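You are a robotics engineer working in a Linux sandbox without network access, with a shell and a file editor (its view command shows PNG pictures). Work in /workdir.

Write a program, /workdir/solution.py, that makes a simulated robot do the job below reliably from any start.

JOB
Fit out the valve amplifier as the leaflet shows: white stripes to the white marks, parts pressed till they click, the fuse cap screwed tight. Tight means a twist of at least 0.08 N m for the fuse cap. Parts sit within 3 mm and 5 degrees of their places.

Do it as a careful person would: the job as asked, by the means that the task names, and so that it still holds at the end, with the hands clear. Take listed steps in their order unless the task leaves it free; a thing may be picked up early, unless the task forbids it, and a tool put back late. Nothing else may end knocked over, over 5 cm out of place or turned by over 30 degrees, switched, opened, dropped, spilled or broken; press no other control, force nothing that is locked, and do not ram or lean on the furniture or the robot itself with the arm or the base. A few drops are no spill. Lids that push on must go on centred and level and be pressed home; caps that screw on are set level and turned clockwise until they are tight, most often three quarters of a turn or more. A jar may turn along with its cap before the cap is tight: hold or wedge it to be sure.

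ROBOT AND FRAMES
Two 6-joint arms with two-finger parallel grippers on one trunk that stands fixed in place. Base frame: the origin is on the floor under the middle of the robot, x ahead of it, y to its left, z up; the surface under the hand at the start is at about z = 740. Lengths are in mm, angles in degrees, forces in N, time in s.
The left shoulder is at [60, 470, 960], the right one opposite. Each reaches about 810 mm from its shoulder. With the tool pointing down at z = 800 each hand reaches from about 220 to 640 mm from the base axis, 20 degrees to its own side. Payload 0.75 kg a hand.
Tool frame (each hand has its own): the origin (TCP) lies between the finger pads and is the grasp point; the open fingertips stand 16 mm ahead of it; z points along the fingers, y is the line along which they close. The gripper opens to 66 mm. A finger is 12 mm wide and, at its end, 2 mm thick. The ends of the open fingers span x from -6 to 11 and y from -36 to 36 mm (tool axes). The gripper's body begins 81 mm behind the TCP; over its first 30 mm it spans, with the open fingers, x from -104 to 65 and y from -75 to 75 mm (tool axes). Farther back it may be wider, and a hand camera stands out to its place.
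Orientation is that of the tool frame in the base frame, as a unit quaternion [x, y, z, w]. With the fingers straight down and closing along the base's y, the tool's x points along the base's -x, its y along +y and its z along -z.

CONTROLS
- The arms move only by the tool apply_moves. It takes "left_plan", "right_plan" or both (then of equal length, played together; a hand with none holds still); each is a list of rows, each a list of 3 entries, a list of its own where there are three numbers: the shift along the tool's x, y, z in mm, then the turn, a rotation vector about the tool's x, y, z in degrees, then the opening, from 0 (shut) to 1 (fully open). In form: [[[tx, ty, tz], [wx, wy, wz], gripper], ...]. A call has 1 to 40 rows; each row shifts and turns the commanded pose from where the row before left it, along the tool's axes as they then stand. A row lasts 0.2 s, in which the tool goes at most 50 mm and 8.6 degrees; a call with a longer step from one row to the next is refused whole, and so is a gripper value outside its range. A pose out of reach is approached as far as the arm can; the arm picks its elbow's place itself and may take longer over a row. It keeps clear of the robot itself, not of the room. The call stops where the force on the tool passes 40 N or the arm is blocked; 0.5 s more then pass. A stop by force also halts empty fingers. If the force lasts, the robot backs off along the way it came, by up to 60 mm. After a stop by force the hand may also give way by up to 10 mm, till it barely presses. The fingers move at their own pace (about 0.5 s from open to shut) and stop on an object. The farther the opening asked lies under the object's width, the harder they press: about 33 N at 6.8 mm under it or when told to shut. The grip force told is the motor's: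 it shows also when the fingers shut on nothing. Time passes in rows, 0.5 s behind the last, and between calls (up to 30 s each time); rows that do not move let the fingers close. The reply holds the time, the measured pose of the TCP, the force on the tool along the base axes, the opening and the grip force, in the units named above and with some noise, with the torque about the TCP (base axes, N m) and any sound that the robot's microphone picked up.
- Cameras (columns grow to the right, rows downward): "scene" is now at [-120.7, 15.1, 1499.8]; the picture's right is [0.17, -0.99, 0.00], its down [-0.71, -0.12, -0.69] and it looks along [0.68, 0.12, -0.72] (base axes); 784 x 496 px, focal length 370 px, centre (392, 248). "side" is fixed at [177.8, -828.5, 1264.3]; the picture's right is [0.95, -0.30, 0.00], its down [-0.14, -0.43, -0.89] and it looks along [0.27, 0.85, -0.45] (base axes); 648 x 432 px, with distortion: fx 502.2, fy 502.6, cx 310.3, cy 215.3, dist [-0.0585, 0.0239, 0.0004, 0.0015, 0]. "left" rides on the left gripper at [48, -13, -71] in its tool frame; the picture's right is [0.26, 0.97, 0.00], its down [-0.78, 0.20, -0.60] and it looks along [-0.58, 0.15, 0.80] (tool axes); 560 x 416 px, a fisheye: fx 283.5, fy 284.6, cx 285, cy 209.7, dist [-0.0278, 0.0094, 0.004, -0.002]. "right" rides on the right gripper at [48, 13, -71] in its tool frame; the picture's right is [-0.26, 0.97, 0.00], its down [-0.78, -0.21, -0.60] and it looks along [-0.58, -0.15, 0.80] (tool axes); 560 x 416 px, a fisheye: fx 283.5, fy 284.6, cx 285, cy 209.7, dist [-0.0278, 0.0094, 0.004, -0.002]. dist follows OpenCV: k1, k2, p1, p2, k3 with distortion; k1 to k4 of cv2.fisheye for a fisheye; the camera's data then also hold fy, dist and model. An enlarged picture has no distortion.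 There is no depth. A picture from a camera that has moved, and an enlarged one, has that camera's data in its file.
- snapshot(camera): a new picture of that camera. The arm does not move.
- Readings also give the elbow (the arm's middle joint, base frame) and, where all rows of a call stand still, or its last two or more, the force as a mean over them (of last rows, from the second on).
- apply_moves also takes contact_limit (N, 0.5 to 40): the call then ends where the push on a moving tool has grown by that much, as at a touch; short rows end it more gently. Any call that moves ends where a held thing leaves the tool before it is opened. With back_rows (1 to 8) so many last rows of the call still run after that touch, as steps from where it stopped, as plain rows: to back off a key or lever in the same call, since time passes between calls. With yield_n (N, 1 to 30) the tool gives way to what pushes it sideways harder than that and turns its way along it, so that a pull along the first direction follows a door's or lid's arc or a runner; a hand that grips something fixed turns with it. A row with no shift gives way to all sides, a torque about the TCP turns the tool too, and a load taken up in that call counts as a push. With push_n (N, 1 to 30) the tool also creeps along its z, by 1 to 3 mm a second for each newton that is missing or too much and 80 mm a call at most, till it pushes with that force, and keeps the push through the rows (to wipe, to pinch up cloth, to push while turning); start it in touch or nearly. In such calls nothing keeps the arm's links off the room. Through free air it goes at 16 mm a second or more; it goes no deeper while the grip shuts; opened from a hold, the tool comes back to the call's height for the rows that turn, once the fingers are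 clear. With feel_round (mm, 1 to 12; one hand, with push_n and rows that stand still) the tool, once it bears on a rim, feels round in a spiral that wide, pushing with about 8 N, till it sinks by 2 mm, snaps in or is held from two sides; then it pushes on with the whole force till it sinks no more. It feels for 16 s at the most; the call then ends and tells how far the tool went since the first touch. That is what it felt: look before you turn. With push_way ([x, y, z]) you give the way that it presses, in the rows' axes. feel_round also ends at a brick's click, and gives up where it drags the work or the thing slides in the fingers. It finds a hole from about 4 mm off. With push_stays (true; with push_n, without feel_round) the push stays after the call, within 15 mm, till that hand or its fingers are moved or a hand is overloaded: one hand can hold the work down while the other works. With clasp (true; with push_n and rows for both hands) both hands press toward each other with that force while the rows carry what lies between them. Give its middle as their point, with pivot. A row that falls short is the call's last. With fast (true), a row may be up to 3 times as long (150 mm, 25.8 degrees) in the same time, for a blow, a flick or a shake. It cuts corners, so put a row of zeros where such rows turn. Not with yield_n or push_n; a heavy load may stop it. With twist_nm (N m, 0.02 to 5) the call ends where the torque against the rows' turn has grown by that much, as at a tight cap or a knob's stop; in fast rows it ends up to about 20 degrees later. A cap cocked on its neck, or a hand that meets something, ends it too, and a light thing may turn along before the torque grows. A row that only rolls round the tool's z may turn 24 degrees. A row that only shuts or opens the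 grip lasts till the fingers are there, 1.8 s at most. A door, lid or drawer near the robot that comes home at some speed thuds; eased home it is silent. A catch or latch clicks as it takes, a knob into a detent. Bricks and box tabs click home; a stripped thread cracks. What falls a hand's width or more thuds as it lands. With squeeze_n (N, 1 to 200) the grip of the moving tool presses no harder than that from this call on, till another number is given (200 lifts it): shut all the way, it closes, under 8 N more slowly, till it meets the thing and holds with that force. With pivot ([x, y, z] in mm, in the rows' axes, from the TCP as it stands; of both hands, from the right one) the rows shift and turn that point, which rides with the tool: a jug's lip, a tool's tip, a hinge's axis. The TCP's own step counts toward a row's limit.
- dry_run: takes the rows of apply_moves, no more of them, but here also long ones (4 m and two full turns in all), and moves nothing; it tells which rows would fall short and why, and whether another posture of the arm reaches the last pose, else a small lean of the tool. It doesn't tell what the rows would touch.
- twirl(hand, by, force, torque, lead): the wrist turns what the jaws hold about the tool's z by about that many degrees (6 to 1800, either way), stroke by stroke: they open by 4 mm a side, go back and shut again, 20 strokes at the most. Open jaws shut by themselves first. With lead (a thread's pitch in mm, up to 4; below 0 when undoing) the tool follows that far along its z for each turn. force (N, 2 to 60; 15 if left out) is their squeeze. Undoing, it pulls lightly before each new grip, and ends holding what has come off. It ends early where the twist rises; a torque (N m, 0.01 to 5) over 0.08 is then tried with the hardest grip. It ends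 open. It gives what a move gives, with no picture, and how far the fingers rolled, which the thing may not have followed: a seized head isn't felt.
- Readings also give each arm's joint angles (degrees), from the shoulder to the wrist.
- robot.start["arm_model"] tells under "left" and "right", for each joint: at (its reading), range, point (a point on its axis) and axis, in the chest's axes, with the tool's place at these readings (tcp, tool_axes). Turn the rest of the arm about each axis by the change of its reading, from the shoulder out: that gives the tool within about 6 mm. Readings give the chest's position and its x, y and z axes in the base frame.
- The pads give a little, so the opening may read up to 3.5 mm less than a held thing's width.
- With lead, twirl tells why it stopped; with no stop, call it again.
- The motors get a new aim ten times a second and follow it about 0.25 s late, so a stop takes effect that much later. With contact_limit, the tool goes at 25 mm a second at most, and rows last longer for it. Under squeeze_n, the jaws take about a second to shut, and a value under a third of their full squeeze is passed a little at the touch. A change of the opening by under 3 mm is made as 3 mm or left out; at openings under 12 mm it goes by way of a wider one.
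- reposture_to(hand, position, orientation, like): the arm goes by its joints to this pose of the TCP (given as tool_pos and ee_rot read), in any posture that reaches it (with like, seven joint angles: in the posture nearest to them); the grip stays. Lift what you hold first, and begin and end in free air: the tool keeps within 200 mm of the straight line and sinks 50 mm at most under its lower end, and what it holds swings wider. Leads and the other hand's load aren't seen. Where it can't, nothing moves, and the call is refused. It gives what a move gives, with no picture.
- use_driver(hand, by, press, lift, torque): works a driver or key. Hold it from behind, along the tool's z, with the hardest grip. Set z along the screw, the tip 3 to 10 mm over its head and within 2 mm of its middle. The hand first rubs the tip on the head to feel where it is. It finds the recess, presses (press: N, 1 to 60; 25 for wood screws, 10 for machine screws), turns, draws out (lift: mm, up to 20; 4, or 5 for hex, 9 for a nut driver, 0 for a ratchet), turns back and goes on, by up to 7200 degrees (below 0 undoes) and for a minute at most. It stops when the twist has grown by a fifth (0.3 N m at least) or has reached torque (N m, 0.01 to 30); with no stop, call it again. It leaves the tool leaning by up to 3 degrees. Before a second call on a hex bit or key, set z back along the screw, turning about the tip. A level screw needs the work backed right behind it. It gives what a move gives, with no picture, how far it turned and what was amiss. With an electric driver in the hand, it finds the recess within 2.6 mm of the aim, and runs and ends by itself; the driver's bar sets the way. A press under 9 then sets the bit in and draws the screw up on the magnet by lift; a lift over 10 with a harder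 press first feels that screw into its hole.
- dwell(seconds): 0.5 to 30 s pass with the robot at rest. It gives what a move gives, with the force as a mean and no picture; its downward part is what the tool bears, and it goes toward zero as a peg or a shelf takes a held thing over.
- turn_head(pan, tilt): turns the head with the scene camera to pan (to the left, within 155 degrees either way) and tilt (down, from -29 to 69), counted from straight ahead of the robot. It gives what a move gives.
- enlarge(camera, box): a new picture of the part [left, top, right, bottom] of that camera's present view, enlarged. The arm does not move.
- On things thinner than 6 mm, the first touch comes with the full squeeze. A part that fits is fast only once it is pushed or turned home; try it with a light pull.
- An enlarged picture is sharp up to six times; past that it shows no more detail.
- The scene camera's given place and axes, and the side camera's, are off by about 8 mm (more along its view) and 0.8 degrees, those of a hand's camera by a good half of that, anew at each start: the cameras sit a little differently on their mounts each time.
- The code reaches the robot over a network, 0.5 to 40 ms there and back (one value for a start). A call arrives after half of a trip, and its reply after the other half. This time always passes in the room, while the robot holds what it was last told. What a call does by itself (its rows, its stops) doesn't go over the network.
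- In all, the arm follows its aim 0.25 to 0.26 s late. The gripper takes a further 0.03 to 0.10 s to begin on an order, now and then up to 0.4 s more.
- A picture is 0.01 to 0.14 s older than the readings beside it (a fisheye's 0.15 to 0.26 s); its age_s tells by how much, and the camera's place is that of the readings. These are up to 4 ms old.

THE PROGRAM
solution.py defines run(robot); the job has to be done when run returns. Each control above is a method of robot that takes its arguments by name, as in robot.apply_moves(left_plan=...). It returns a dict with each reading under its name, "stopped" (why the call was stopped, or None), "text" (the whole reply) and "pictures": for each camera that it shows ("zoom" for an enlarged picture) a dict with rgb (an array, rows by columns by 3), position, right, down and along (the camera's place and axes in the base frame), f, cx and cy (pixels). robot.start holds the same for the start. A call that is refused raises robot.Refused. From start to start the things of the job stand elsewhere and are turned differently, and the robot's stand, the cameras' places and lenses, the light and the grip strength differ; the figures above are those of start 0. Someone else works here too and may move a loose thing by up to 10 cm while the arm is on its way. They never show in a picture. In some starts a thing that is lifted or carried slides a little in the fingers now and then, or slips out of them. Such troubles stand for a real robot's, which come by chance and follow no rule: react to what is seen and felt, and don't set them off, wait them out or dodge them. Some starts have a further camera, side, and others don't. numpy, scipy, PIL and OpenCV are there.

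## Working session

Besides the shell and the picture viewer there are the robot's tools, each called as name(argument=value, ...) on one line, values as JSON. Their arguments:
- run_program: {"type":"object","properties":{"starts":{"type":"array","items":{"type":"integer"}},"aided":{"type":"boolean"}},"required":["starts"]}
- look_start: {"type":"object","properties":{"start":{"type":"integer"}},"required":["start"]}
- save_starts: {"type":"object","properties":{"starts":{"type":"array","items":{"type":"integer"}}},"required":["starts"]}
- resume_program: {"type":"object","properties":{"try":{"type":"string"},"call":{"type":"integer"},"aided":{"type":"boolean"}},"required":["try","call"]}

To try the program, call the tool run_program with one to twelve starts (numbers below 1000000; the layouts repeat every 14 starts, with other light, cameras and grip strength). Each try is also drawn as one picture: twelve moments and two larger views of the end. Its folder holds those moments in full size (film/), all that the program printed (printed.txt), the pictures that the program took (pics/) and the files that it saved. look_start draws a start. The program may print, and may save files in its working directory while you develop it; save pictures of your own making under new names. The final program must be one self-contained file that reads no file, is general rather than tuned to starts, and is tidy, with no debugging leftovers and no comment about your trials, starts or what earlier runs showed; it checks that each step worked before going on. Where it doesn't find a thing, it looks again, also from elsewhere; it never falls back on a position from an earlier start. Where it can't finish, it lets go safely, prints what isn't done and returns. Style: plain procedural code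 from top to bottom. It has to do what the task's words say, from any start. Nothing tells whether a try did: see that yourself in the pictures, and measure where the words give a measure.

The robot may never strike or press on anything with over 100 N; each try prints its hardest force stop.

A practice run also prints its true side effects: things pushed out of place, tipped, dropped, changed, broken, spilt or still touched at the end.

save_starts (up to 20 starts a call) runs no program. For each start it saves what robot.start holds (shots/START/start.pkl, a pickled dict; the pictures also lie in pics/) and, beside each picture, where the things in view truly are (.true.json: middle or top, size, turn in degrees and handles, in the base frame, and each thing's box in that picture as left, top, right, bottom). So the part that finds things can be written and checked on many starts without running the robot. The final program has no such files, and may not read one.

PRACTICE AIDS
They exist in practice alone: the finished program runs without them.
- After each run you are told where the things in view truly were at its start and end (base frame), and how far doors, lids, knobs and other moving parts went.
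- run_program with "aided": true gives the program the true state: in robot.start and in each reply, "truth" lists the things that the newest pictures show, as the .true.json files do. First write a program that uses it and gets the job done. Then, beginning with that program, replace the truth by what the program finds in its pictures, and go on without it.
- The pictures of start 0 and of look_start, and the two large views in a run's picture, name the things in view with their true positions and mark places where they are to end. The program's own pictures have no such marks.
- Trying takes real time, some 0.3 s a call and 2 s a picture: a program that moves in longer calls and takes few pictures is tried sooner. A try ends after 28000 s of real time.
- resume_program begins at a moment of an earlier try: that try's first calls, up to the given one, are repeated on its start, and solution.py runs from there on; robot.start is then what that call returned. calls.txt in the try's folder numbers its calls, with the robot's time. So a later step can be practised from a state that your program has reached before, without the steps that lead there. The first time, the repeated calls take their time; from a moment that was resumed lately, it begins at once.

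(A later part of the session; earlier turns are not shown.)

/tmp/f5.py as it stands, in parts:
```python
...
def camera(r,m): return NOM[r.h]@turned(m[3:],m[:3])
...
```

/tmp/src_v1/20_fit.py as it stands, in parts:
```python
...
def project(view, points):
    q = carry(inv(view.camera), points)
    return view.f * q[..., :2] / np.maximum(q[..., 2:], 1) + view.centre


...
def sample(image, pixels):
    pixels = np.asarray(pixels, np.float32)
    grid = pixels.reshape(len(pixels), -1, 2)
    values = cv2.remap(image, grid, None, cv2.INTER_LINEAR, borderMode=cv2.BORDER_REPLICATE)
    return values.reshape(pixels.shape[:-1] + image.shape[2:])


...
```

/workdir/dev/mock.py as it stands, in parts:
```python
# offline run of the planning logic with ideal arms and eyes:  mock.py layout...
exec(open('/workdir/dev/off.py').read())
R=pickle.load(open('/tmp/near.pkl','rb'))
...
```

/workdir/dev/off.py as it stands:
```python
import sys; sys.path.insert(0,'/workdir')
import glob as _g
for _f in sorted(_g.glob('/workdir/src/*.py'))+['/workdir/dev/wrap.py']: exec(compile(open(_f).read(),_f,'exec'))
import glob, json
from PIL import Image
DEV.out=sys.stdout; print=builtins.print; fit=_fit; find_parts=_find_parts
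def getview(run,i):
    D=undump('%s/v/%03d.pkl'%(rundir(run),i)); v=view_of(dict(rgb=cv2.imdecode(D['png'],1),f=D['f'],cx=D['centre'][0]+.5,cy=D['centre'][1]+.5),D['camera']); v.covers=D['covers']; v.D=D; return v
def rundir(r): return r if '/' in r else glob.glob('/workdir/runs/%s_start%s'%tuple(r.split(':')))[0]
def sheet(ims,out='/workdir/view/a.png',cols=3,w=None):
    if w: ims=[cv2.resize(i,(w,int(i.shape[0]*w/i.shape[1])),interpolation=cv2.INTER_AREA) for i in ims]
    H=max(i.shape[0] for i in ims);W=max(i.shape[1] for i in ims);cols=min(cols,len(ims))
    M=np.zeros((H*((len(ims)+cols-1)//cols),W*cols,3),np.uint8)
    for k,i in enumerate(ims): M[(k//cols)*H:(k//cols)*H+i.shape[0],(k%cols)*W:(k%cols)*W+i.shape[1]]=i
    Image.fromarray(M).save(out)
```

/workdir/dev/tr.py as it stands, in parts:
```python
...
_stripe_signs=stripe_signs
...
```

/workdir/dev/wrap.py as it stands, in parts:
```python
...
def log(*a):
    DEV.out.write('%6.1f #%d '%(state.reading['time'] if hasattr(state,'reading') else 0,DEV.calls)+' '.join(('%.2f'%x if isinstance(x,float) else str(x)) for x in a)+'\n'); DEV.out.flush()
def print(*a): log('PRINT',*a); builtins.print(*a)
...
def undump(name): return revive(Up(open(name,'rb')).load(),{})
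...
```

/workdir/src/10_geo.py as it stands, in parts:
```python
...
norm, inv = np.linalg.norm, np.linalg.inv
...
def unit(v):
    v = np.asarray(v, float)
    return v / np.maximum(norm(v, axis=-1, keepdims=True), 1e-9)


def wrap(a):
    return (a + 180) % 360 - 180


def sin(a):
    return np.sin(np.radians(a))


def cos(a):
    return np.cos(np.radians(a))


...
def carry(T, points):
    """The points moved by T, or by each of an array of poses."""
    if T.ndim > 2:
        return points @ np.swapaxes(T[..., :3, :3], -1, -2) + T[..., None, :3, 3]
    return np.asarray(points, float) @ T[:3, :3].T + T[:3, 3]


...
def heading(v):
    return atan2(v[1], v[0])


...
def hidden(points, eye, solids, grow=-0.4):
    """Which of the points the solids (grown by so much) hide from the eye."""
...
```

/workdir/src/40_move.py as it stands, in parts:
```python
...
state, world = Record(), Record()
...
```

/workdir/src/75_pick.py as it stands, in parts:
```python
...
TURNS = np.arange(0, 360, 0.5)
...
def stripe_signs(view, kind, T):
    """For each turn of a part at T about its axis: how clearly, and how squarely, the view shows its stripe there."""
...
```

```bash
cd /workdir; python dev/sv.py 024:30:48,56 024:30:41,42 raw 024:30:48,56 w=500 c=3; sed -n '/JOB 3 /,/JOB 4 /p' runs/024_start31/out.txt | cut -c1-180 | grep -v "survey" | head -24; sed -n '/JOB 2 /,/JOB 3 /p' runs/024_start38/out.txt | grep -E "bear_down|measure|line_up" | cut -c1-150 | head -8
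```

```text
 382.2 #200 ======== JOB 3 capacitor
 382.2 #200 CHECKPOINT job 3
 382.2 #200 make_room []  cpu 0.4
 387.6 #202   fit v42 right <genexpr> score 0.81 sup 73 moved [-3.9  4.  -0.7  1.3  1.4 -0. ]
 387.6 #202   fit v42 right <genexpr> score 0.53 sup 44 moved [ 2.3  2.6  0.4 -1.2  1.1  0. ]
 395.6 #208 close_on ['right', np.float64(30.0)] (True, 28.6) cpu 0.0
 397.5 #209 pick_up [] ('capacitor', 'right', 'z19 t-120 turn81', 'cost 1.3', False, array([ 677.4, -249.9,  764.7]), 'q', array([ 15.7,  60.9,  44.8,  23. ,  50.9, -64.3])) cpu 1.
 397.5 #210   fit v43 right measure_load score 0.77 sup 54 moved [-0.1 -0.1 -0.6  0.6 -0.   0. ]
 397.5 #210 plan_handover ['right'] ('z47 t-0 turn15', 'cost 0.8', array([ 421.4,   25. , 1089.3])) cpu 0.5
 405.0 #213   fit v44 left hand_over score 0.78 sup 34 moved [-1.6 -1.  -1.5 -0.4  0.3  0. ]
 412.1 #218 close_on ['left', np.float64(30.0)] (True, 28.6) cpu 0.0
 418.5 #221 CHECKPOINT taken
 425.3 #223   fit v45 left measure_load score 0.71 sup 32 moved [-0.7  0.6  0.9 -0.9  0.7 -0. ]
 425.3 #223   fit v45 left chassis_seen score 0.78 sup 200 moved [ 0.5  0.8  0.4  0.  -0.4 -0.1]
 425.3 #223 line_up ['left'] ('z45 t1 turn15', 'q', array([  53.4,   51.6,   43.5,   -0.1,   84.9, -111.4])) cpu 0.4
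 433.2 #229 bear_down ['left', 4] (array([ 0.8, -0.1,  8.2,  0.1, -0.2, -0.2]), 'F', array([ 2.2, -3.2,  6.2]), 'w', 28.6) cpu 0.0
 439.9 #235 bear_down ['left', 4] (array([-0.5, -0.3,  8.4,  0.1, -0.1, -0. ]), 'F', array([ 0.7, -1.7,  6.6]), 'w', 28.5) cpu 0.0
 445.8 #240 bear_down ['left', 4] (array([ 1.3,  0.9, 12.3,  0.2, -0.2, -0.3]), 'F', array([-1.2,  1.7, 10.4]), 'w', 28.5) cpu 0.0
 452.3 #246 bear_down ['left', 4] (array([-0.3,  1.5, 12.1,  0.1,  0. ,  0.5]), 'F', array([-2.4,  3.1, 13.7]), 'w', 28.5) cpu 0.0
 458.6 #252 bear_down ['left', 4] (array([-0.3,  1.6, 12.2,  0.4, -0.3,  0.1]), 'F', array([ 4.1, -4.8, 15.3]), 'w', 28.6) cpu 0.0
 465.1 #258 bear_down ['left', 4] (array([ 1.1,  0.8,  8.9,  0.2, -0.3,  0.2]), 'F', array([ 2.1, -2.7,  5.4]), 'w', 28.5) cpu 0.0
 472.0 #264 bear_down ['left', 4] (array([ 0.8,  1.8, 10.7,  0.3, -0.4, -0.2]), 'F', array([ 2.8, -4.9, 10. ]), 'w', 28.5) cpu 0.0
 475.0 #266 bear_down ['left', 4] (array([ 1.8,  1.9, 12.2,  0.5, -0.7,  0. ]), 'F', array([ 2.8, -3.3, 12.5]), 'w', 28.5) cpu 0.0
 481.5 #272 bear_down ['left', 4] (array([-0.4, -0.4, 10.6,  0. , -0. ,  0.2]), 'F', array([ 3.2, -4.3, 13.9]), 'w', 28.5) cpu 0.0
 236.2 #133   fit v39 right measure_load score 0.90 sup 30 moved [ 0.4 -0.2  0.7 -0.4 -1.4 -0. ]
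 236.2 #133 line_up ['right'] ('z14 t-40 turn75', 'q', array([53. , 64.3, 30.2, -7.1, 43.9, 10.7])) cpu 0.5
 244.0 #139 bear_down ['right', 12] (array([ 3.8, -1.3, 17.6, -0.1, -1.1, -0.3]), 'F', array([ 9.2, 12.6,  7.6]), 'w', 24.6) cpu 0.0
 251.1 #145 bear_down ['right', 12] (array([ 2.2,  0.1, 18.1, -0.3, -0.8, -0.1]), 'F', array([-2.7, -3.8,  5.3]), 'w', 24.6) cpu 0.0
 258.0 #151 bear_down ['right', 12] (array([ 1.7, -0.7, 18. ,  0. , -0.9, -0. ]), 'F', array([-7.5, -9.4,  3.9]), 'w', 24.6) cpu 0.0
 264.6 #157 bear_down ['right', 12] (array([ 2.6, -1.1, 17.6, -0.5, -1. ,  0.2]), 'F', array([10.3, 12.3,  9.1]), 'w', 24.6) cpu 0.0
 272.3 #163 bear_down ['right', 12] (array([ 2.5,  0.3, 17.9, -0.4, -0.7,  0.2]), 'F', array([5.5, 5.8, 6.2]), 'w', 24.6) cpu 0.0
 279.7 #169 bear_down ['right', 12] (array([ 2. , -0.6, 17.5,  0. , -0.8,  0.1]), 'F', array([1. , 2.1, 6.9]), 'w', 24.6) cpu 0.0
```

View /workdir/view/a.png

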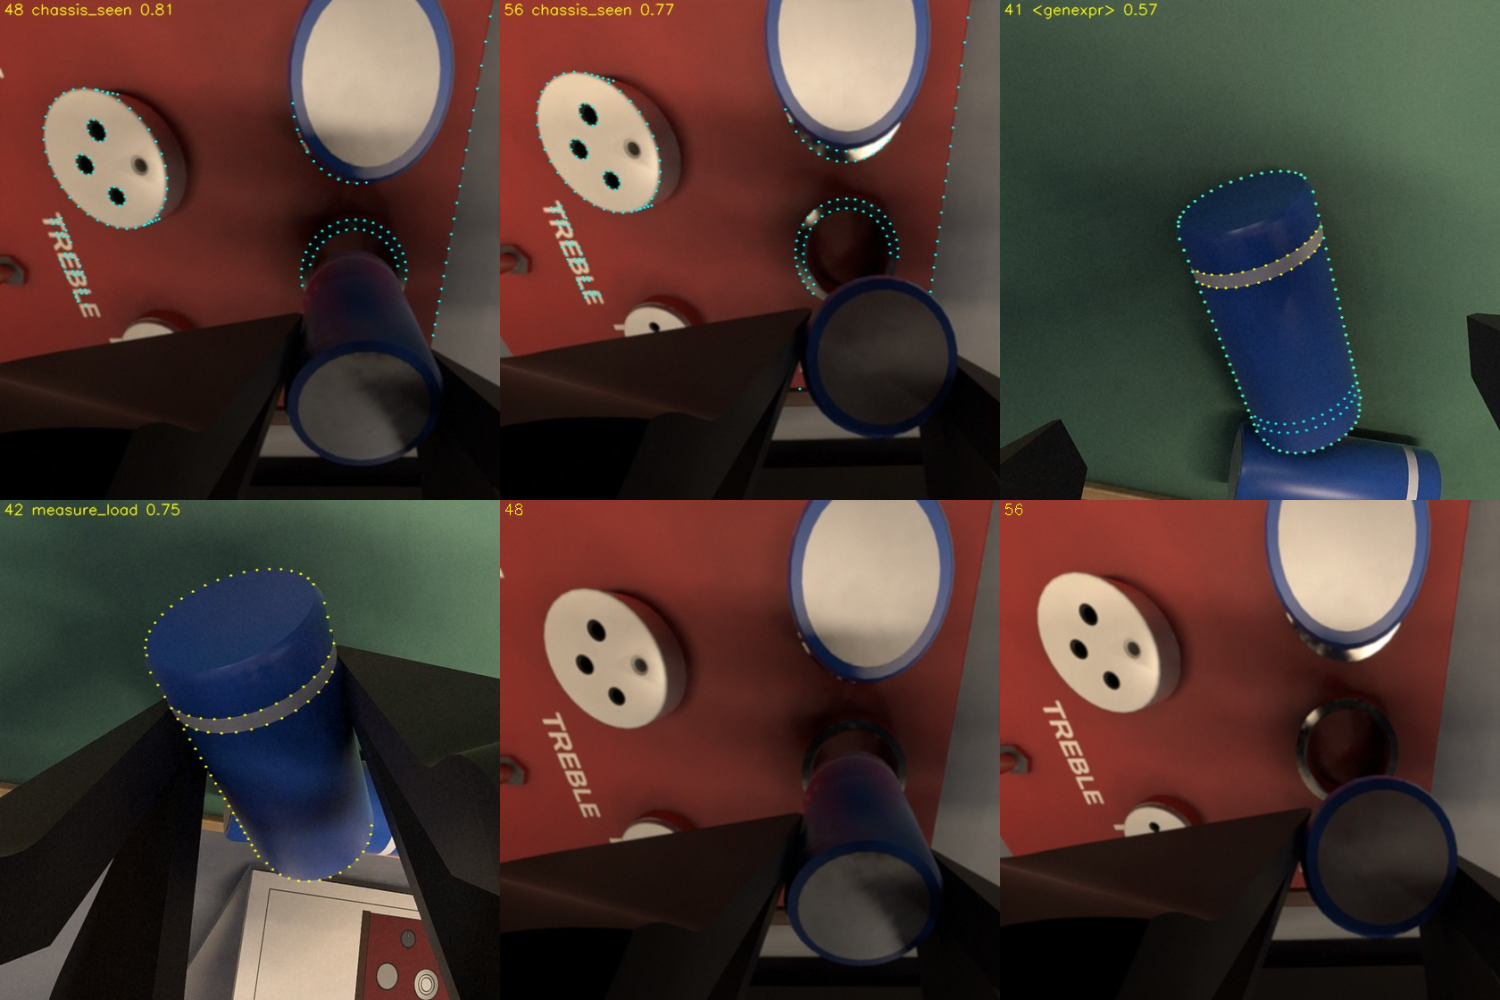

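```bash
cd /workdir; for s in 28 31 34 38; do echo "=== $s"; grep -E "stripe_turn|find_stripe|pick_up|TROUBLE the seat|shown" runs/024_start$s/out.txt | grep -v knob | awk '/pick_up/{printf "\n%s %s %s %s %s %s %s: ", $2,$5,$6,$7,$8,$9,$10; next} /stripe_turn/{match($0,/\[ *-?[0-9.]+ +-?[0-9.]+ +[0-9.]+ *\]/); s=substr($0,RSTART,RLENGTH); gsub(/ +/," ",s); printf "%s",s; next} /find_stripe/{printf " %s | ",$5; next} {printf " !! "}' | grep valve | cut -c1-330; done; grep -B8 -A3 "TROUBLE a move" runs/024_start34/out.txt | cut -c1-420
```

```text
=== 28
#296 ('small valve', 'left', 'z18 t-90 turn90',: [-79.2 3.5 1. ] False | [0. 2.5 0. ][-37.5 3.5 1. ][-99.6 3.5 2. ][-99.5 12.5 3. ] True | 
#335 ('small valve', 'left', 'z18 t-90 turn90',: [56. 2.5 1. ][27.3 3.5 2. ][-14.5 3.5 3. ] False | [0. 2.5 0. ][-24. 3.5 1. ][117. 2.5 2. ][122.1 3.3 3. ][-145.7 3.5 4. ][-142.7 10.8 5. ] True |  !! [0. 2.5 0. ][2. 3.5 1. ][ 1.9 12.3 2. ] True |  !! [0. 2.5 0. ][0.4 3.5 1. ][ 0.2 12.3 2. ] True |  !! 
#414 ('small valve', 'right', 'z18 t100 turn-90',: [27.5 2.5 1. ][164.5 2.5 2. ][-33.5 2.5 3. ][-33.6 3.5 4. ] False | [0. 2.5 0. ][0.2 3.5 1. ][-0. 12.6 2. ] True | [0. 2.5 0. ][-0.4 3.5 1. ][-0.6 13. 2. ] True | 
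#553 brown-based valve is not where it: 
#565 brown-based valve is not where it: 
=== 31
#324 ('small valve', 'left', 'z18 t100 turn-90',: [35. 2.5 1. ][56.4 3.5 2. ][54.7 13.3 3. ] True | [0. 2.5 0. ][-0.4 3.5 1. ][-0.8 10. 2. ] True | 
#370 ('small valve', 'left', 'z19 t-80 turn61',: [-109.4 3.5 1. ] False | [0. 2.5 0. ][-79.3 3.5 1. ][-82.8 8.3 2. ] True | 
#417 ('brown-based valve', 'left', 'z31 t-70 turn30',: [0. 2.5 1. ][106. 2.5 2. ][150.4 3.5 3. ] False | 
#435 ('brown-based valve', 'left', 'z32 t-90 turn-120',: [-159. 2.5 1. ][178.9 3.5 2. ][134.4 3.5 3. ] False | [0. 2.5 0. ][-35.4 3.1 1. ][-123.1 3.5 2. ][-123.8 8.9 3. ] True |  !! [0. 2.5 0. ][-0.5 3.5 1. ][-0.8 8.6 2. ] True |  !! [0. 2.5 0. ][0.4 3.5 1. ][0.2 8.9 2. ] True |  !! 
#507 ('brown-based valve', 'right', 'z32 t100 turn-90',: [-71.6 3.5 1. ] False | [0. 2.5 0. ][-9.3 3.5 1. ][36.6 3.5 2. ][80.9 3.5 3. ][133.1 3.5 4. ][-168.3 3.5 5. ][-168.7 11.4 6. ] True | 
#639 ('large valve', 'left', 'z36 t100 turn-89',: [31.5 2.5 1. ][28.6 3.5 2. ][-8.3 2.6 3. ] False | [0. 2.5 0. ][-36.3 3.5 1. ][-81. 3.4 2. ][-127.9 3.5 3. ][146.3 3.5 4. ][145.1 9.5 5. ] True |  !! [0. 2.5 0. ][-1.2 3.5 1. ][-1.2 14.4 2. ] True |  !! [0. 2.5 0. ][-0.2 3.5 1. ][-0.1 14.3 2. ] True |  !! 
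#720 ('large valve', 'right', 'z36 t100 turn-93',: [-45.2 3.5 1. ][-44.8 9.2 2. ] True | [0. 2.5 0. ][1.3 3.5 1. ][0.6 9.8 2. ] True | 
#763 ('large valve', 'left', 'z11 t80 turn-93',: [26. 2.5 1. ][51. 2.8 2. ] part |  !! 
#788 ('large valve', 'left', 'z36 t100 turn-90',: [-111. 2.6 1. ][167. 3.5 2. ][166.5 16.5 3. ] True | [0. 2.5 0. ][0.4 3.5 1. ][0.1 9.2 2. ] True | [91.9 13.7 2. ][-2. 15.6 2. ][ 0.9 10.2 2. ][-153.6 5.9 2. ][3.5 6.8 2. ][2. 5.1 2. ][-141.5 6.1 2. ][-4.8 3.2 2. ][-1. 4.4 2. ]
=== 34
#416 ('small valve', 'left', 'z13 t-90 turn90',: [-80. 3.5 1. ] False | [0. 2.5 0. ][-25.4 2.7 1. ][-89.9 3.5 2. ][-89.7 14.1 3. ] True |  !! [0. 2.5 0. ][0.1 3.5 1. ][ 0.2 10.6 2. ] True |  !! [0. 2.5 0. ][0.1 3.5 1. ][ 0.1 10.5 2. ] True |  !! 
#484 ('small valve', 'right', 'z18 t100 turn-90',: [36.5 2.5 1. ][163.5 2.5 2. ][169.4 3.5 3. ][169.8 12.3 4. ] True | [0. 2.5 0. ][0.2 3.5 1. ][-0.1 10.8 2. ] True | 
#528 ('small valve', 'left', 'z19 t-80 turn84',: [43.5 2.5 1. ][23.9 3.5 2. ][-22.8 3.5 3. ] False | [0. 2.5 0. ][-36.8 3.5 1. ][-82.8 3.5 2. ][-143.7 3.5 3. ][-142.7 11.1 4. ] True | 
#572 ('brown-based valve', 'left', 'z11 t90 turn-72',: [53.5 2.5 1. ][176.5 2.5 2. ][13.5 2.5 3. ][11.5 2.5 4. ] False | [0. 2.5 0. ][-36.9 3.5 1. ][-80.2 3.4 2. ][-125.9 3.5 3. ][177.3 3.5 4. ][178. 8.8 5. ] True |  !! [0. 2.5 0. ][0.4 3.5 1. ][ 0.2 14.1 2. ] True |  !! [0. 2.5 0. ][0.1 3.5 1. ][-0. 14.2 2. ] True |  !! 
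#655 ('brown-based valve', 'right', 'z32 t100 turn-91',: [-82.9 3.5 1. ] False | [0. 2.5 0. ][-8.8 3.5 1. ][37.6 3.5 2. ][81.9 3.5 3. ][132.5 3.5 4. ][132.3 11.8 5. ] True | 
#780 ('large valve', 'left', 'z36 t-90 turn105',: [62. 2.5 1. ][42. 3.5 2. ][-0.4 3.5 3. ] False | [0. 2.5 0. ][-36.8 3.5 1. ][-83.4 3.5 2. ][-128. 3.5 3. ][173.6 3.5 4. ][173.8 15.5 5. ] True |  !! [0. 2.5 0. ][-0.1 3.5 1. ][-0.1 14.9 2. ] True |  !! [0. 2.5 0. ][-0.1 3.5 1. ][-0. 15. 2.] True |  !! 
#857 ('large valve', 'right', 'z36 t90 turn-90',: [-72.9 3.4 1. ] False | [0. 2.5 0. ][-7.2 3.5 1. ][56.6 3.5 2. ][56.1 14.3 3. ] True | 
#899 ('large valve', 'left', 'z11 t80 turn-114',: [-124.8 3.5 1. ] False | [0. 2.5 0. ][-37.4 3.5 1. ][-123.9 3.5 2. ][-124.3 8.5 3. ] True | [-84.1 7.1 2. ][ 3.3 14.3 2. ][ 0.1 10.1 2. ][165.7 6.3 2. ][-6. 7.2 2. ][4.5 5.9 2. ][61.3 7. 2. ][-1.6 6.9 2. ][-1. 6.1 2. ]
=== 38
#336 ('small valve', 'left', 'z13 t-90 turn90',: [38. 2.5 1. ][165. 2.5 2. ][9.5 2.5 3. ][9.5 2.5 4. ] False | [0. 2.5 0. ][-37.7 3.5 1. ][-83.8 3.5 2. ][-167.5 3.5 3. ][-169. 11.4 4. ] True | 
#383 ('small valve', 'left', 'z6 t-110 turn90',: [43. 2.5 1. ][167. 2.5 2. ][12.5 2.5 3. ][12.5 2.5 4. ] False | [0. 2.5 0. ][-40.9 3.5 1. ][-82. 3.5 2. ][-171.1 3.1 3. ][-178.9 3.5 4. ][-178.8 13.8 5. ] True |  !! [0. 2.5 0. ][-0.1 3.5 1. ][-0.1 11. 2. ] True |  !! [0. 2.5 0. ][-0. 3.5 1. ][-0.1 11.2 2. ] True |  !! 
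#465 ('small valve', 'right', 'z8 t90 turn-90',: [39. 2.5 1. ][165. 2.5 2. ][165. 2.5 3. ][120.5 3.5 4. ] part |  !! 
#492 ('small valve', 'right', 'z18 t90 turn-90',: [-73.1 3.5 1. ] False | [0. 2.5 0. ][-9.9 3.5 1. ][37.7 3.5 2. ][83.4 3.5 3. ][137.5 3.1 4. ][-163.7 3.5 5. ][-164.3 12.2 6. ] True |  !! [0. 2.5 0. ][-0.3 3.5 1. ][-0.1 12. 2. ] True |  !! [0. 2.5 0. ][-0.2 3.5 1. ][-0.1 11.7 2. ] True |  !! 
#567 ('small valve', 'left', 'z18 t90 turn-90',: [-78.1 3.5 1. ] False | 
#580 ('small valve', 'left', 'z18 t90 turn-12',: [-0.3 3.5 1. ] False | [0. 2.5 0. ][0.2 3.5 1. ][-0.2 13.3 2. ] True | 
#626 ('brown-based valve', 'left', 'z32 t-100 turn90',: [49. 2.5 1. ][26.9 3.5 2. ][-17.5 3.5 3. ] False | [0. 2.5 0. ][-38.8 3.5 1. ][-79.6 2.7 2. ][-146.8 3.5 3. ][-146.7 11.2 4. ] True |  !! [0. 2.5 0. ][0.1 3.5 1. ][-0.2 9. 2. ] True |  !! [0. 2.5 0. ][0.1 3.5 1. ][-0.1 9. 2. ] True |  !! 
#704 ('brown-based valve', 'right', 'z32 t90 turn-90',: [-72.9 3.5 1. ] False | [0. 2.5 0. ][-6.5 3.5 1. ][37.4 3.5 2. ][90.1 3.5 3. ][132.3 3.5 4. ][174.1 3.5 5. ][-135.9 3.5 6. ][-136.6 8.8 7. ] True | 
#835 ('large valve', 'left', 'z36 t-100 turn90',: [49. 2.5 1. ][26.2 3.5 2. ][-17.3 3.5 3. ] False | [0. 2.5 0. ][-40.3 3.5 1. ][-85.5 3.5 2. ][-149. 3.5 3. ][-148.9 13.4 4. ] True | 
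#881 ('large valve', 'left', 'z12 t-120 turn84',: [-99.8 3.5 1. ] False | [0. 2.5 0. ][-2. 3.5 1. ][-2. 8.5 2. ] True | [38.7 12.2 2. ][-1.3 9.2 2. ][ 2.5 10.1 2. ][47.1 5.6 2. ][-4.6 3.9 2. ][-0.4 6.9 2. ][-111.8 4.5 2. ][-0.9 5.2 2. ][1.3 4.9 2. ]
  76.8 #44 survey 15s 15 of 15 transfo/s80(577,-292) capacit/l82(710,-284) capacit/l79(653,-199) fuse ca/s83(619,-163) black k/s77(379,-344) brown-b/l40(704,391) large v/l53(533,491) large v/l53(699,229) screen/l81(481,337) screen/l70(352,430) small v/l63(553,272) small v/l60(633,440) grey kn/s75(460,-344) grey kn/s69(337,-67) fuse/s56(566,-168)
 101.1 #48   fit v24 right <genexpr> score 0.47 sup 22 moved [ 1.2 -0.5 -0.7  0.   0.   0. ]
 101.1 #48 stripe_turn [1] [40.7  7.1  2. ] cpu 0.0
 106.5 #52 close_on ['right', np.float64(25.0)] (True, 23.6) cpu 0.0
 108.5 #53 pick_up [] ('grey knob', 'right', 'z12 t-18 turn165', 'cost 0.5', False, array([338.8, -68.3, 739.4]), 'q', array([ 48.8,  36.6,  91.8,  22.9,  46.9, -81.9])) cpu 0.5
 116.2 #58 set_down ['right'] [ 340.  -123.2  740. ] cpu 0.1
 116.2 #58 choose_handles [] [('left', array([-105.,  -18.,   12.]), 0, 0.3), ('right', array([105., -18.,  12.]), 15, 1.0)] cpu 0.1
 133.3 #65   TEXT apply_moves stopped in row 3 (left hand): the force on the tool passed its limit at 40 N (the readings are from after the stop); the commanded pose is now the measured one stopped in row 3 (left hand): the force on the tool passed its limit at 40 N (the readings are from after the stop); the commanded pose is now the measured one
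 136.3 #67 TROUBLE a move was stopped (stopped in row 3 (left hand): the force on the tool passed its limit at 40 N (the readings are from after the stop); the commanded pose is now the measured one) in ['draw_up', 'slide_chassis', 'drag', 'play', 'play']
 136.3 #67 PRINT Trouble: a move was stopped (stopped in row 3 (left hand): the force on the tool passed its limit at 40 N (the readings are from after the stop); the commanded pose is now the measured one).
 149.0 #74   fit v25 scene check_chassis score 0.87 sup 554 moved [  1.5 -19.9  -0.   -0.    0.   -0. ]
 149.0 #74 check_chassis [] (np.float64(20.1), array([534.5,  59.8, 788. ,  -0. ,  -0. , -90.1])) cpu 0.5
```

```bash
cd /workdir; sed -n '/JOB 7 /,/#584/p' runs/024_start28/out.txt | cut -c1-220 | head -24; ls runs/024_start28/survey*
```

```text
 996.3 #551 ======== JOB 7 brown-based valve
 996.3 #551 CHECKPOINT job 7
 996.3 #551 make_room []  cpu 0.3
1000.6 #553   fit v127 left <genexpr> score 0.25 sup 29 moved [-3.7  6.5  5.7 16.3  9.4 -1.8]
1000.6 #553   fit v127 left <genexpr> score 0.22 sup 24 moved [ 4.5 -5.8  6.6 -8.3 -1.5  0.9]
1000.6 #553 TROUBLE the brown-based valve is not where it was in ['fit_part', 'fit_part', 'take_long', 'pick_up', 'look_closely']
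1000.6 #553 PRINT Trouble: the brown-based valve is not where it was.
1006.0 #557   fit v128 scene check_chassis score 0.91 sup 396 moved [-0.  0. -0. -0. -0.  0.]
1006.0 #557 check_chassis [] (np.float64(0.0), array([348.8,  59. , 788. ,   0. ,   0. ,  91.3])) cpu 0.5
1006.0 #563 survey 8s 8 of 8 black k/s76(319,-231) brown-b/l31(633,-472) large v/l47(660,274) large v/l47(610,328) screen/l65(499,373) screen/l53(305,271) grey kn/s73(439,-367) grey kn/s68(310,-131)
1006.0 #563 ======== JOB 7 brown-based valve
1006.0 #563 CHECKPOINT job 7
1006.0 #563 make_room []  cpu 0.3
1021.1 #565   fit v135 right <genexpr> score 0.15 sup 17 moved [ 1.5  9.7  6.4 14.6  0.3  1.5]
1021.1 #565   fit v135 right <genexpr> score 0.15 sup 17 moved [ -6.6  -1.4  15.8 -11.5   9.4  -1.2]
1021.1 #565 TROUBLE the brown-based valve is not where it was in ['fit_part', 'fit_part', 'take_long', 'pick_up', 'look_closely']
1021.1 #565 PRINT Trouble: the brown-based valve is not where it was.
1026.4 #569   fit v136 scene check_chassis score 0.91 sup 396 moved [ 0. -0. -0. -0. -0.  0.]
1026.4 #569 check_chassis [] (np.float64(0.0), array([348.8,  59. , 788. ,   0. ,   0. ,  91.3])) cpu 0.5
1026.4 #575 survey 7s 8 of 8 black k/s75(319,-231) brown-b/l28(789,2) large v/l47(660,274) large v/l46(610,328) screen/l64(426,396) screen/l54(305,271) grey kn/s73(439,-367) grey kn/s67(310,-131)
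1026.4 #575 ======== JOB 7 brown-based valve
1026.4 #575 CHECKPOINT job 7
1026.4 #575 make_room []  cpu 0.6
1026.4 #575 TROUBLE there is no grasp on the brown-based valve in ['persist', 'fit_part', 'fit_part', 'take_long', 'pick_up']
runs/024_start28/survey0044.jpg
runs/024_start28/survey0082.jpg
runs/024_start28/survey0101.jpg
runs/024_start28/survey0368.jpg
runs/024_start28/survey0381.jpg
runs/024_start28/survey0398.jpg
runs/024_start28/survey0405.jpg
runs/024_start28/survey0532.jpg
runs/024_start28/survey0563.jpg
runs/024_start28/survey0575.jpg
runs/024_start28/survey0584.jpg
runs/024_start28/survey0593.jpg
runs/024_start28/survey0602.jpg
runs/024_start28/survey0611.jpg
runs/024_start28/survey0620.jpg
```

```bash
cd /workdir; grep "survey" runs/024_start28/out.txt | grep -o "brown-b[^ ]*" | tr '\n' ' '; python dev/sv.py 024:28:127 raw 024:28:127 w=560 c=2; python - <<'E'
import cv2,numpy as np
a=cv2.imread('/workdir/view/a.png'); b=cv2.imread('/workdir/runs/024_start28/survey0532.jpg'); print(b.shape)
b=b[:600,:1120]; cv2.imwrite('/workdir/view/a.png',np.vstack([a,b]))
E
```

```text
brown-b/l36(802,2) brown-b/l33(716,510) brown-b/l32(716,510) brown-b/l32(716,510) brown-b/l32(716,510) brown-b/l32(716,511) brown-b/l33(716,510) brown-b/l33(726,521) brown-b/l31(633,-472) brown-b/l28(789,2) brown-b/l27(791,2) brown-b/l28(789,2) brown-b/l27(789,2) brown-b/l29(789,2) brown-b/l28(789,2) (853, 1520, 3)
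```

View /workdir/view/a.png

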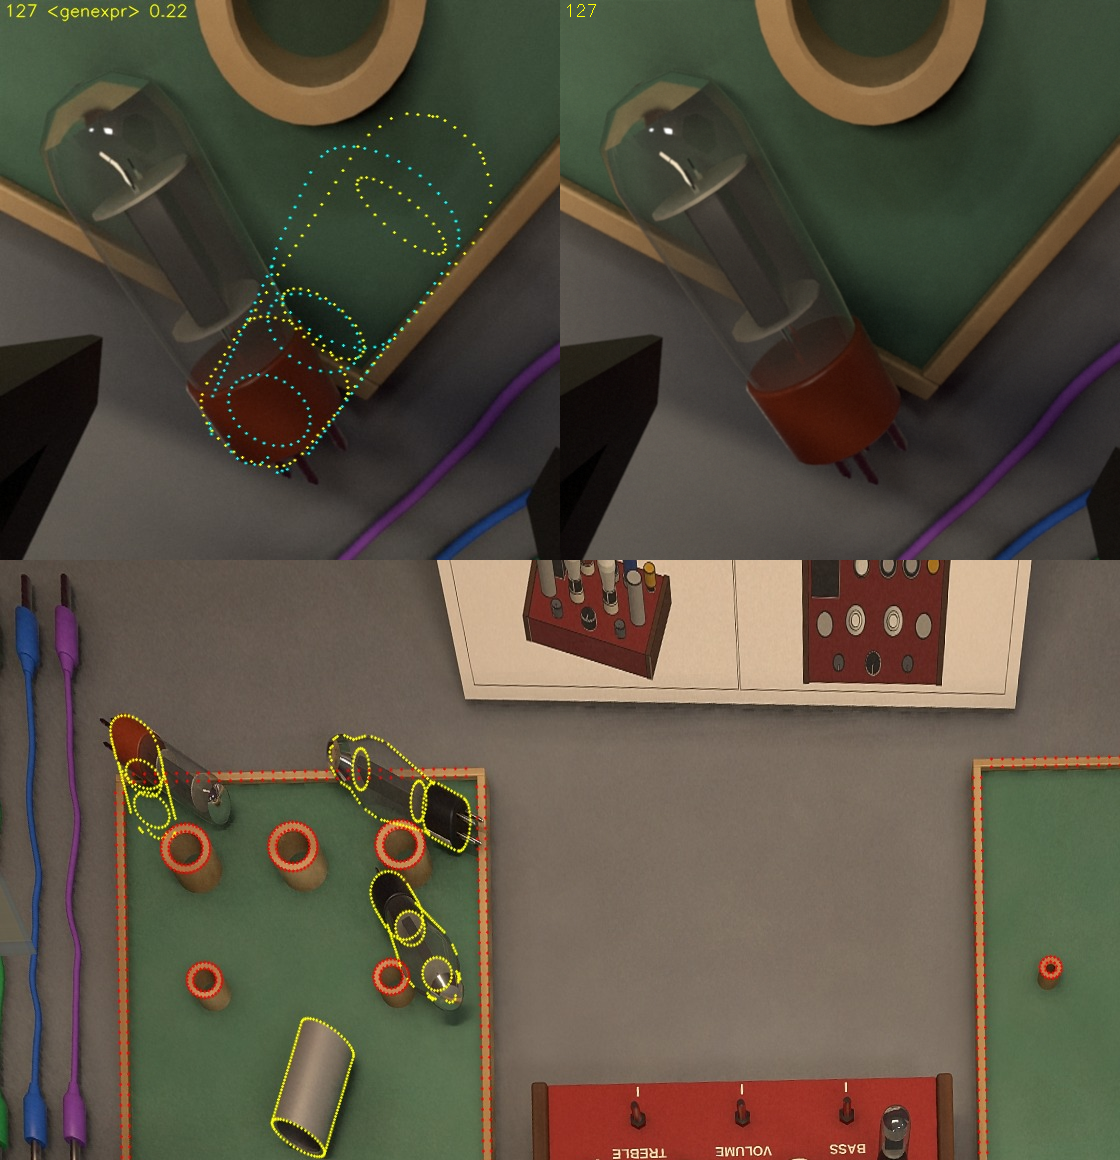

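```bash
cd /workdir; export OMP_NUM_THREADS=1 OPENBLAS_NUM_THREADS=1; cat > /tmp/st.py <<'E'
exec(open('/workdir/dev/off.py').read())
state.reading={'time':0}
rows=[]
for s in (28,31,34,38):
    for f in sorted(glob.glob('/workdir/runs/024_start%d/v/*_stripe.pkl'%s)):
        i=int(f[-14:-11]); S=undump(f)
        if not S['kind'].pins: continue
        v=getview('024:%d'%s,i); v.covers=S['covers']
        if v.D['cam']=='scene': continue
        kind,T=S['kind'],S['T']; (radius,_),(_,neck),*_=kind.profile
        eye=carry(inv(T),v.camera[:3,3]); a0=heading(eye)+90
        A=a0+np.arange(-75,75,.6); out=np.column_stack([sin(A),-cos(A),0*A])
        P=np.array([(radius+.3)*out+z*Z for z in np.linspace(neck+2,-2,44)])
        im=np.clip(sample(np.asarray(v.raw,np.float32),project(v,carry(T,P)))*1.6,0,255).astype(np.uint8)
        sg=_stripe_signs(v,kind,T)[0]; m=np.nanmax(sg) if np.isfinite(sg).any() else -1
        im=np.vstack([im,np.zeros((14,im.shape[1],3),np.uint8)]); cv2.putText(im,'%d:%d %.2f @%d'%(s,i,m,wrap(TURNS[np.nanargmax(np.nan_to_num(sg))]-a0)),(2,55),0,.42,(255,255,0),1); rows.append(np.pad(im,((0,2),(0,4),(0,0))))
print(len(rows)); sheet(rows,cols=5)
E
python /tmp/st.py
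```

```text
Traceback (most recent call last):
  File "/tmp/st.py", line 15, in <module>
    sg=_stripe_signs(v,kind,T)[0]; m=np.nanmax(sg) if np.isfinite(sg).any() else -1
       ^^^^^^^^^^^^^
NameError: name '_stripe_signs' is not defined
```

View /workdir/view/a.png

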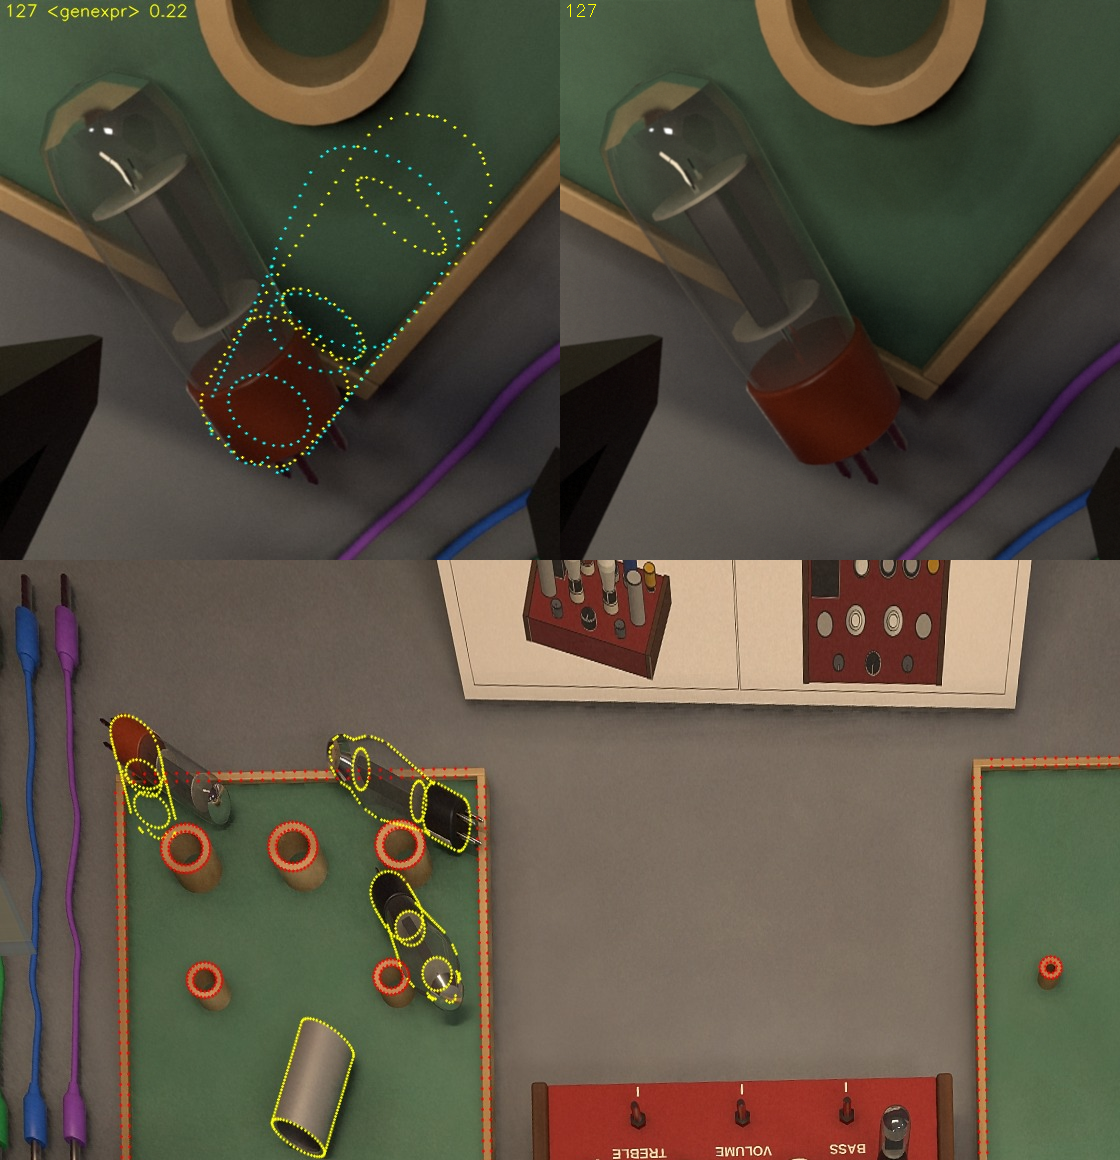

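```bash
cd /workdir; export OMP_NUM_THREADS=1 OPENBLAS_NUM_THREADS=1; sed -i 's/_stripe_signs/stripe_signs/' /tmp/st.py; python /tmp/st.py && sed "s/=='scene': continue/!='scene' or s in (28,31): continue/; s/sheet(rows,cols=5)/sheet(rows[:70],out='\/workdir\/view\/b.png',cols=5)/" /tmp/st.py > /tmp/st2.py && python /tmp/st2.py
```

```text
30
111
```

View /workdir/view/a.png

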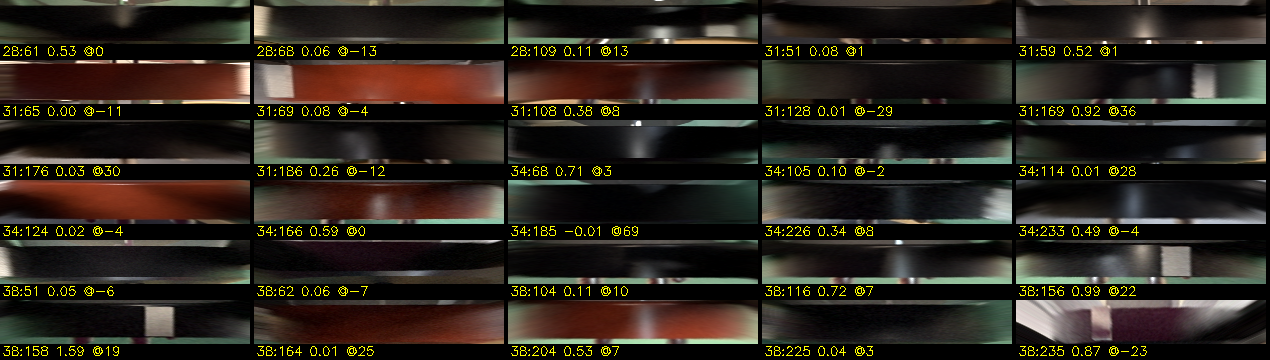

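View /workdir/view/b.png

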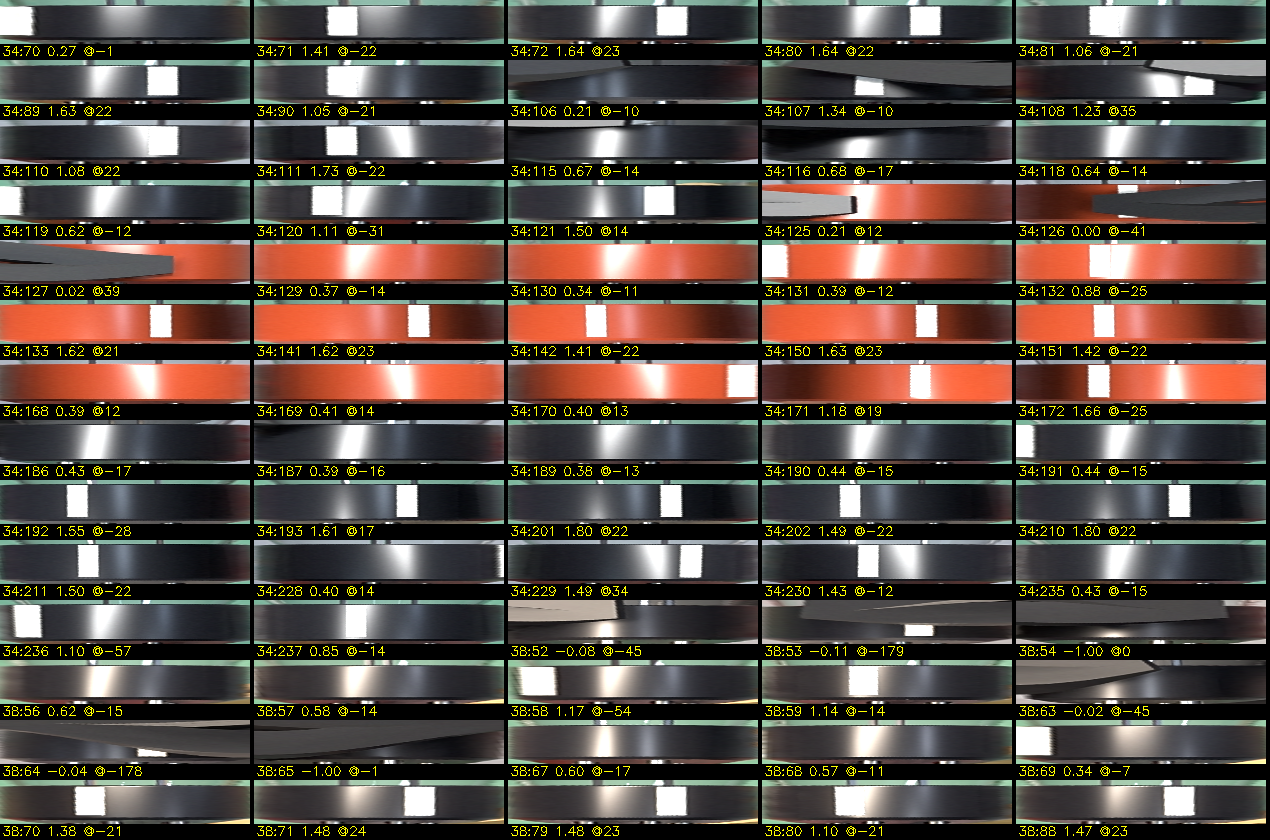

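```bash
cd /workdir; export OMP_NUM_THREADS=1 OPENBLAS_NUM_THREADS=1; cat > /tmp/st3.py <<'E'
exec(open('/workdir/dev/off.py').read())
state.reading={'time':0}
def signs2(view,kind,T):
    out, side = (np.column_stack([sin(TURNS + a), -cos(TURNS + a), 0 * TURNS]) for a in (0, 90))
    (radius, _), (_, neck), *_ = kind.profile
    middles = np.array([(radius + 0.3) * out + z * Z for z in np.linspace(0.2, 0.8, 9) * neck])
    facing=(unit((carry(inv(T), view.camera[:3, 3]) - middles[3]) * [1, 1, 0]) * out).sum(1) > 0.5
    points = carry(T, middles + np.array([-2.1, -1.05, 0, 1.05, 2.1])[:, None, None, None] * side)
    light = np.log(sample(view.rgb, project(view, points)).min(-1) + 15)
    inner=light[1:4].min(0)
    step=inner-light[[0,4]].max(0)-0*np.ptp(light[1:4],axis=0)
    covered = hidden(points[2].reshape(-1, 3), view.camera[:3, 3], view.covers, 0.).reshape(9, -1)
    step=np.where(covered,-9,step)
    s=np.sort(step,0)[-3]
    return np.where(facing&(s>-9),s,np.nan)
rows=[]
for s in (28,31,34,38):
    for f in sorted(glob.glob('/workdir/runs/024_start%d/v/*_stripe.pkl'%s)):
        i=int(f[-14:-11]); S=undump(f)
        if not S['kind'].pins: continue
        v=getview('024:%d'%s,i); v.covers=S['covers']
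        kind,T=S['kind'],S['T']; (radius,_),(_,neck),*_=kind.profile
        eye=carry(inv(T),v.camera[:3,3]); a0=heading(eye)+90
        A=a0+np.arange(-75,75,.75); out=np.column_stack([sin(A),-cos(A),0*A])
        P=np.array([(radius+.3)*out+z*Z for z in np.linspace(neck+2,-2,30)])
        im=np.clip(sample(np.asarray(v.raw,np.float32),project(v,carry(T,P)))*(1 if v.D['cam']=='scene' else 1.6),0,255).astype(np.uint8)
        sg=np.nan_to_num(signs2(v,kind,T)); m=sg.max(); old=np.nan_to_num(stripe_signs(v,kind,T)[0]).max()
        im=np.vstack([im,np.zeros((14,im.shape[1],3),np.uint8)]); cv2.putText(im,'%d:%d %.2f o%.2f @%d'%(s,i,m,old,wrap(TURNS[sg.argmax()]-a0)),(2,41),0,.4,(255,255,0),1); rows.append((m,np.pad(im,((0,2),(0,4),(0,0)))))
rows.sort(key=lambda r:r[0]); print(len(rows),np.histogram([r[0] for r in rows],np.arange(0,1.9,.1))[0])
sel=[r[1] for r in rows if .22<r[0]<.85]; print(len(sel)); sheet(sel[-98:],cols=7)
E
python /tmp/st3.py
```

```text
204 [24 15 27 34  9  7  5 10  3  6  6 11 17 13 11  6  0  0]
87
```

View /workdir/view/a.png

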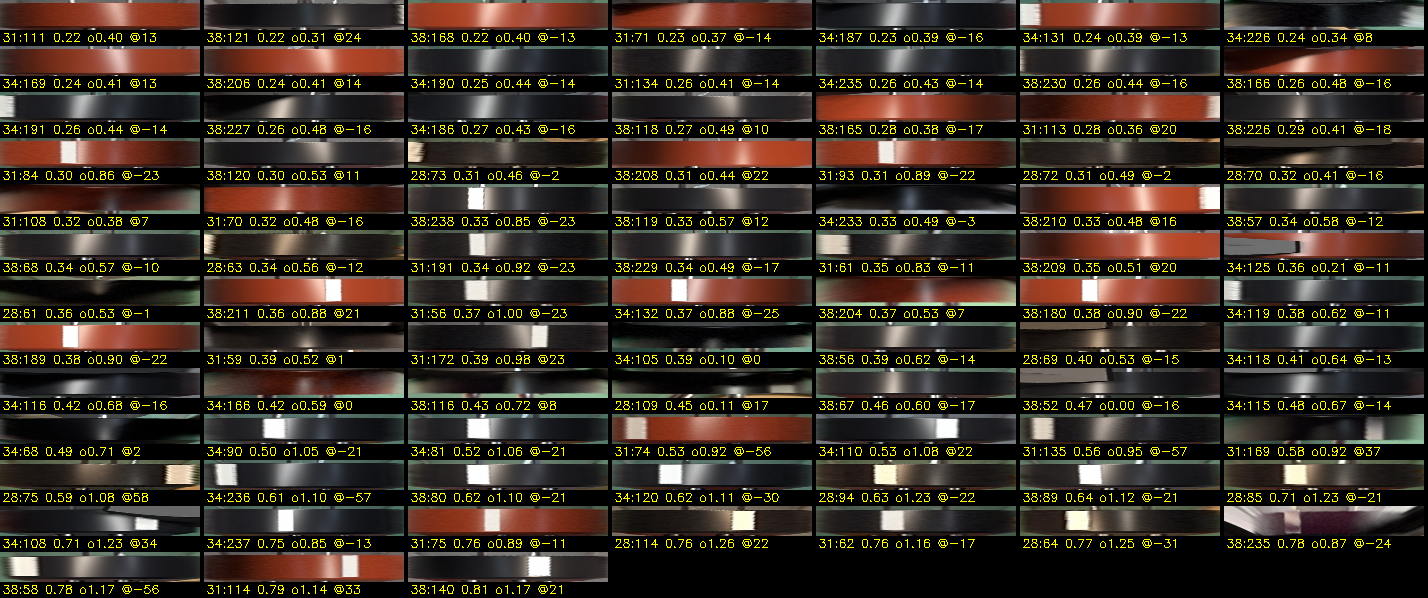

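```bash
cd /workdir; export OMP_NUM_THREADS=1 OPENBLAS_NUM_THREADS=1; python - <<'E'
s=open('/tmp/st3.py').read()
s=s.replace("[-2.1, -1.05, 0, 1.05, 2.1]","[-3.1,-2.05, -1, 0, 1, 2.05,3.1]").replace("points[2]","points[3]")
s=s.replace("""    inner=light[1:4].min(0)
    step=inner-light[[0,4]].max(0)-0*np.ptp(light[1:4],axis=0)
""","""    step=light[2:5].min(0)-light[[1,5]].mean(0)-np.ptp(light[2:5],axis=0)-.5*(np.maximum(light[1]-light[0],0)+np.maximum(light[5]-light[6],0))
""").replace(".22<r[0]<.85",".03<r[0]<.8")
open('/tmp/st3.py','w').write(s)
E
python /tmp/st3.py
```

```text
204 [101   0   1   0   4   4   9   8   8   9  16  10  11  13   9   1   0   0]
27
```

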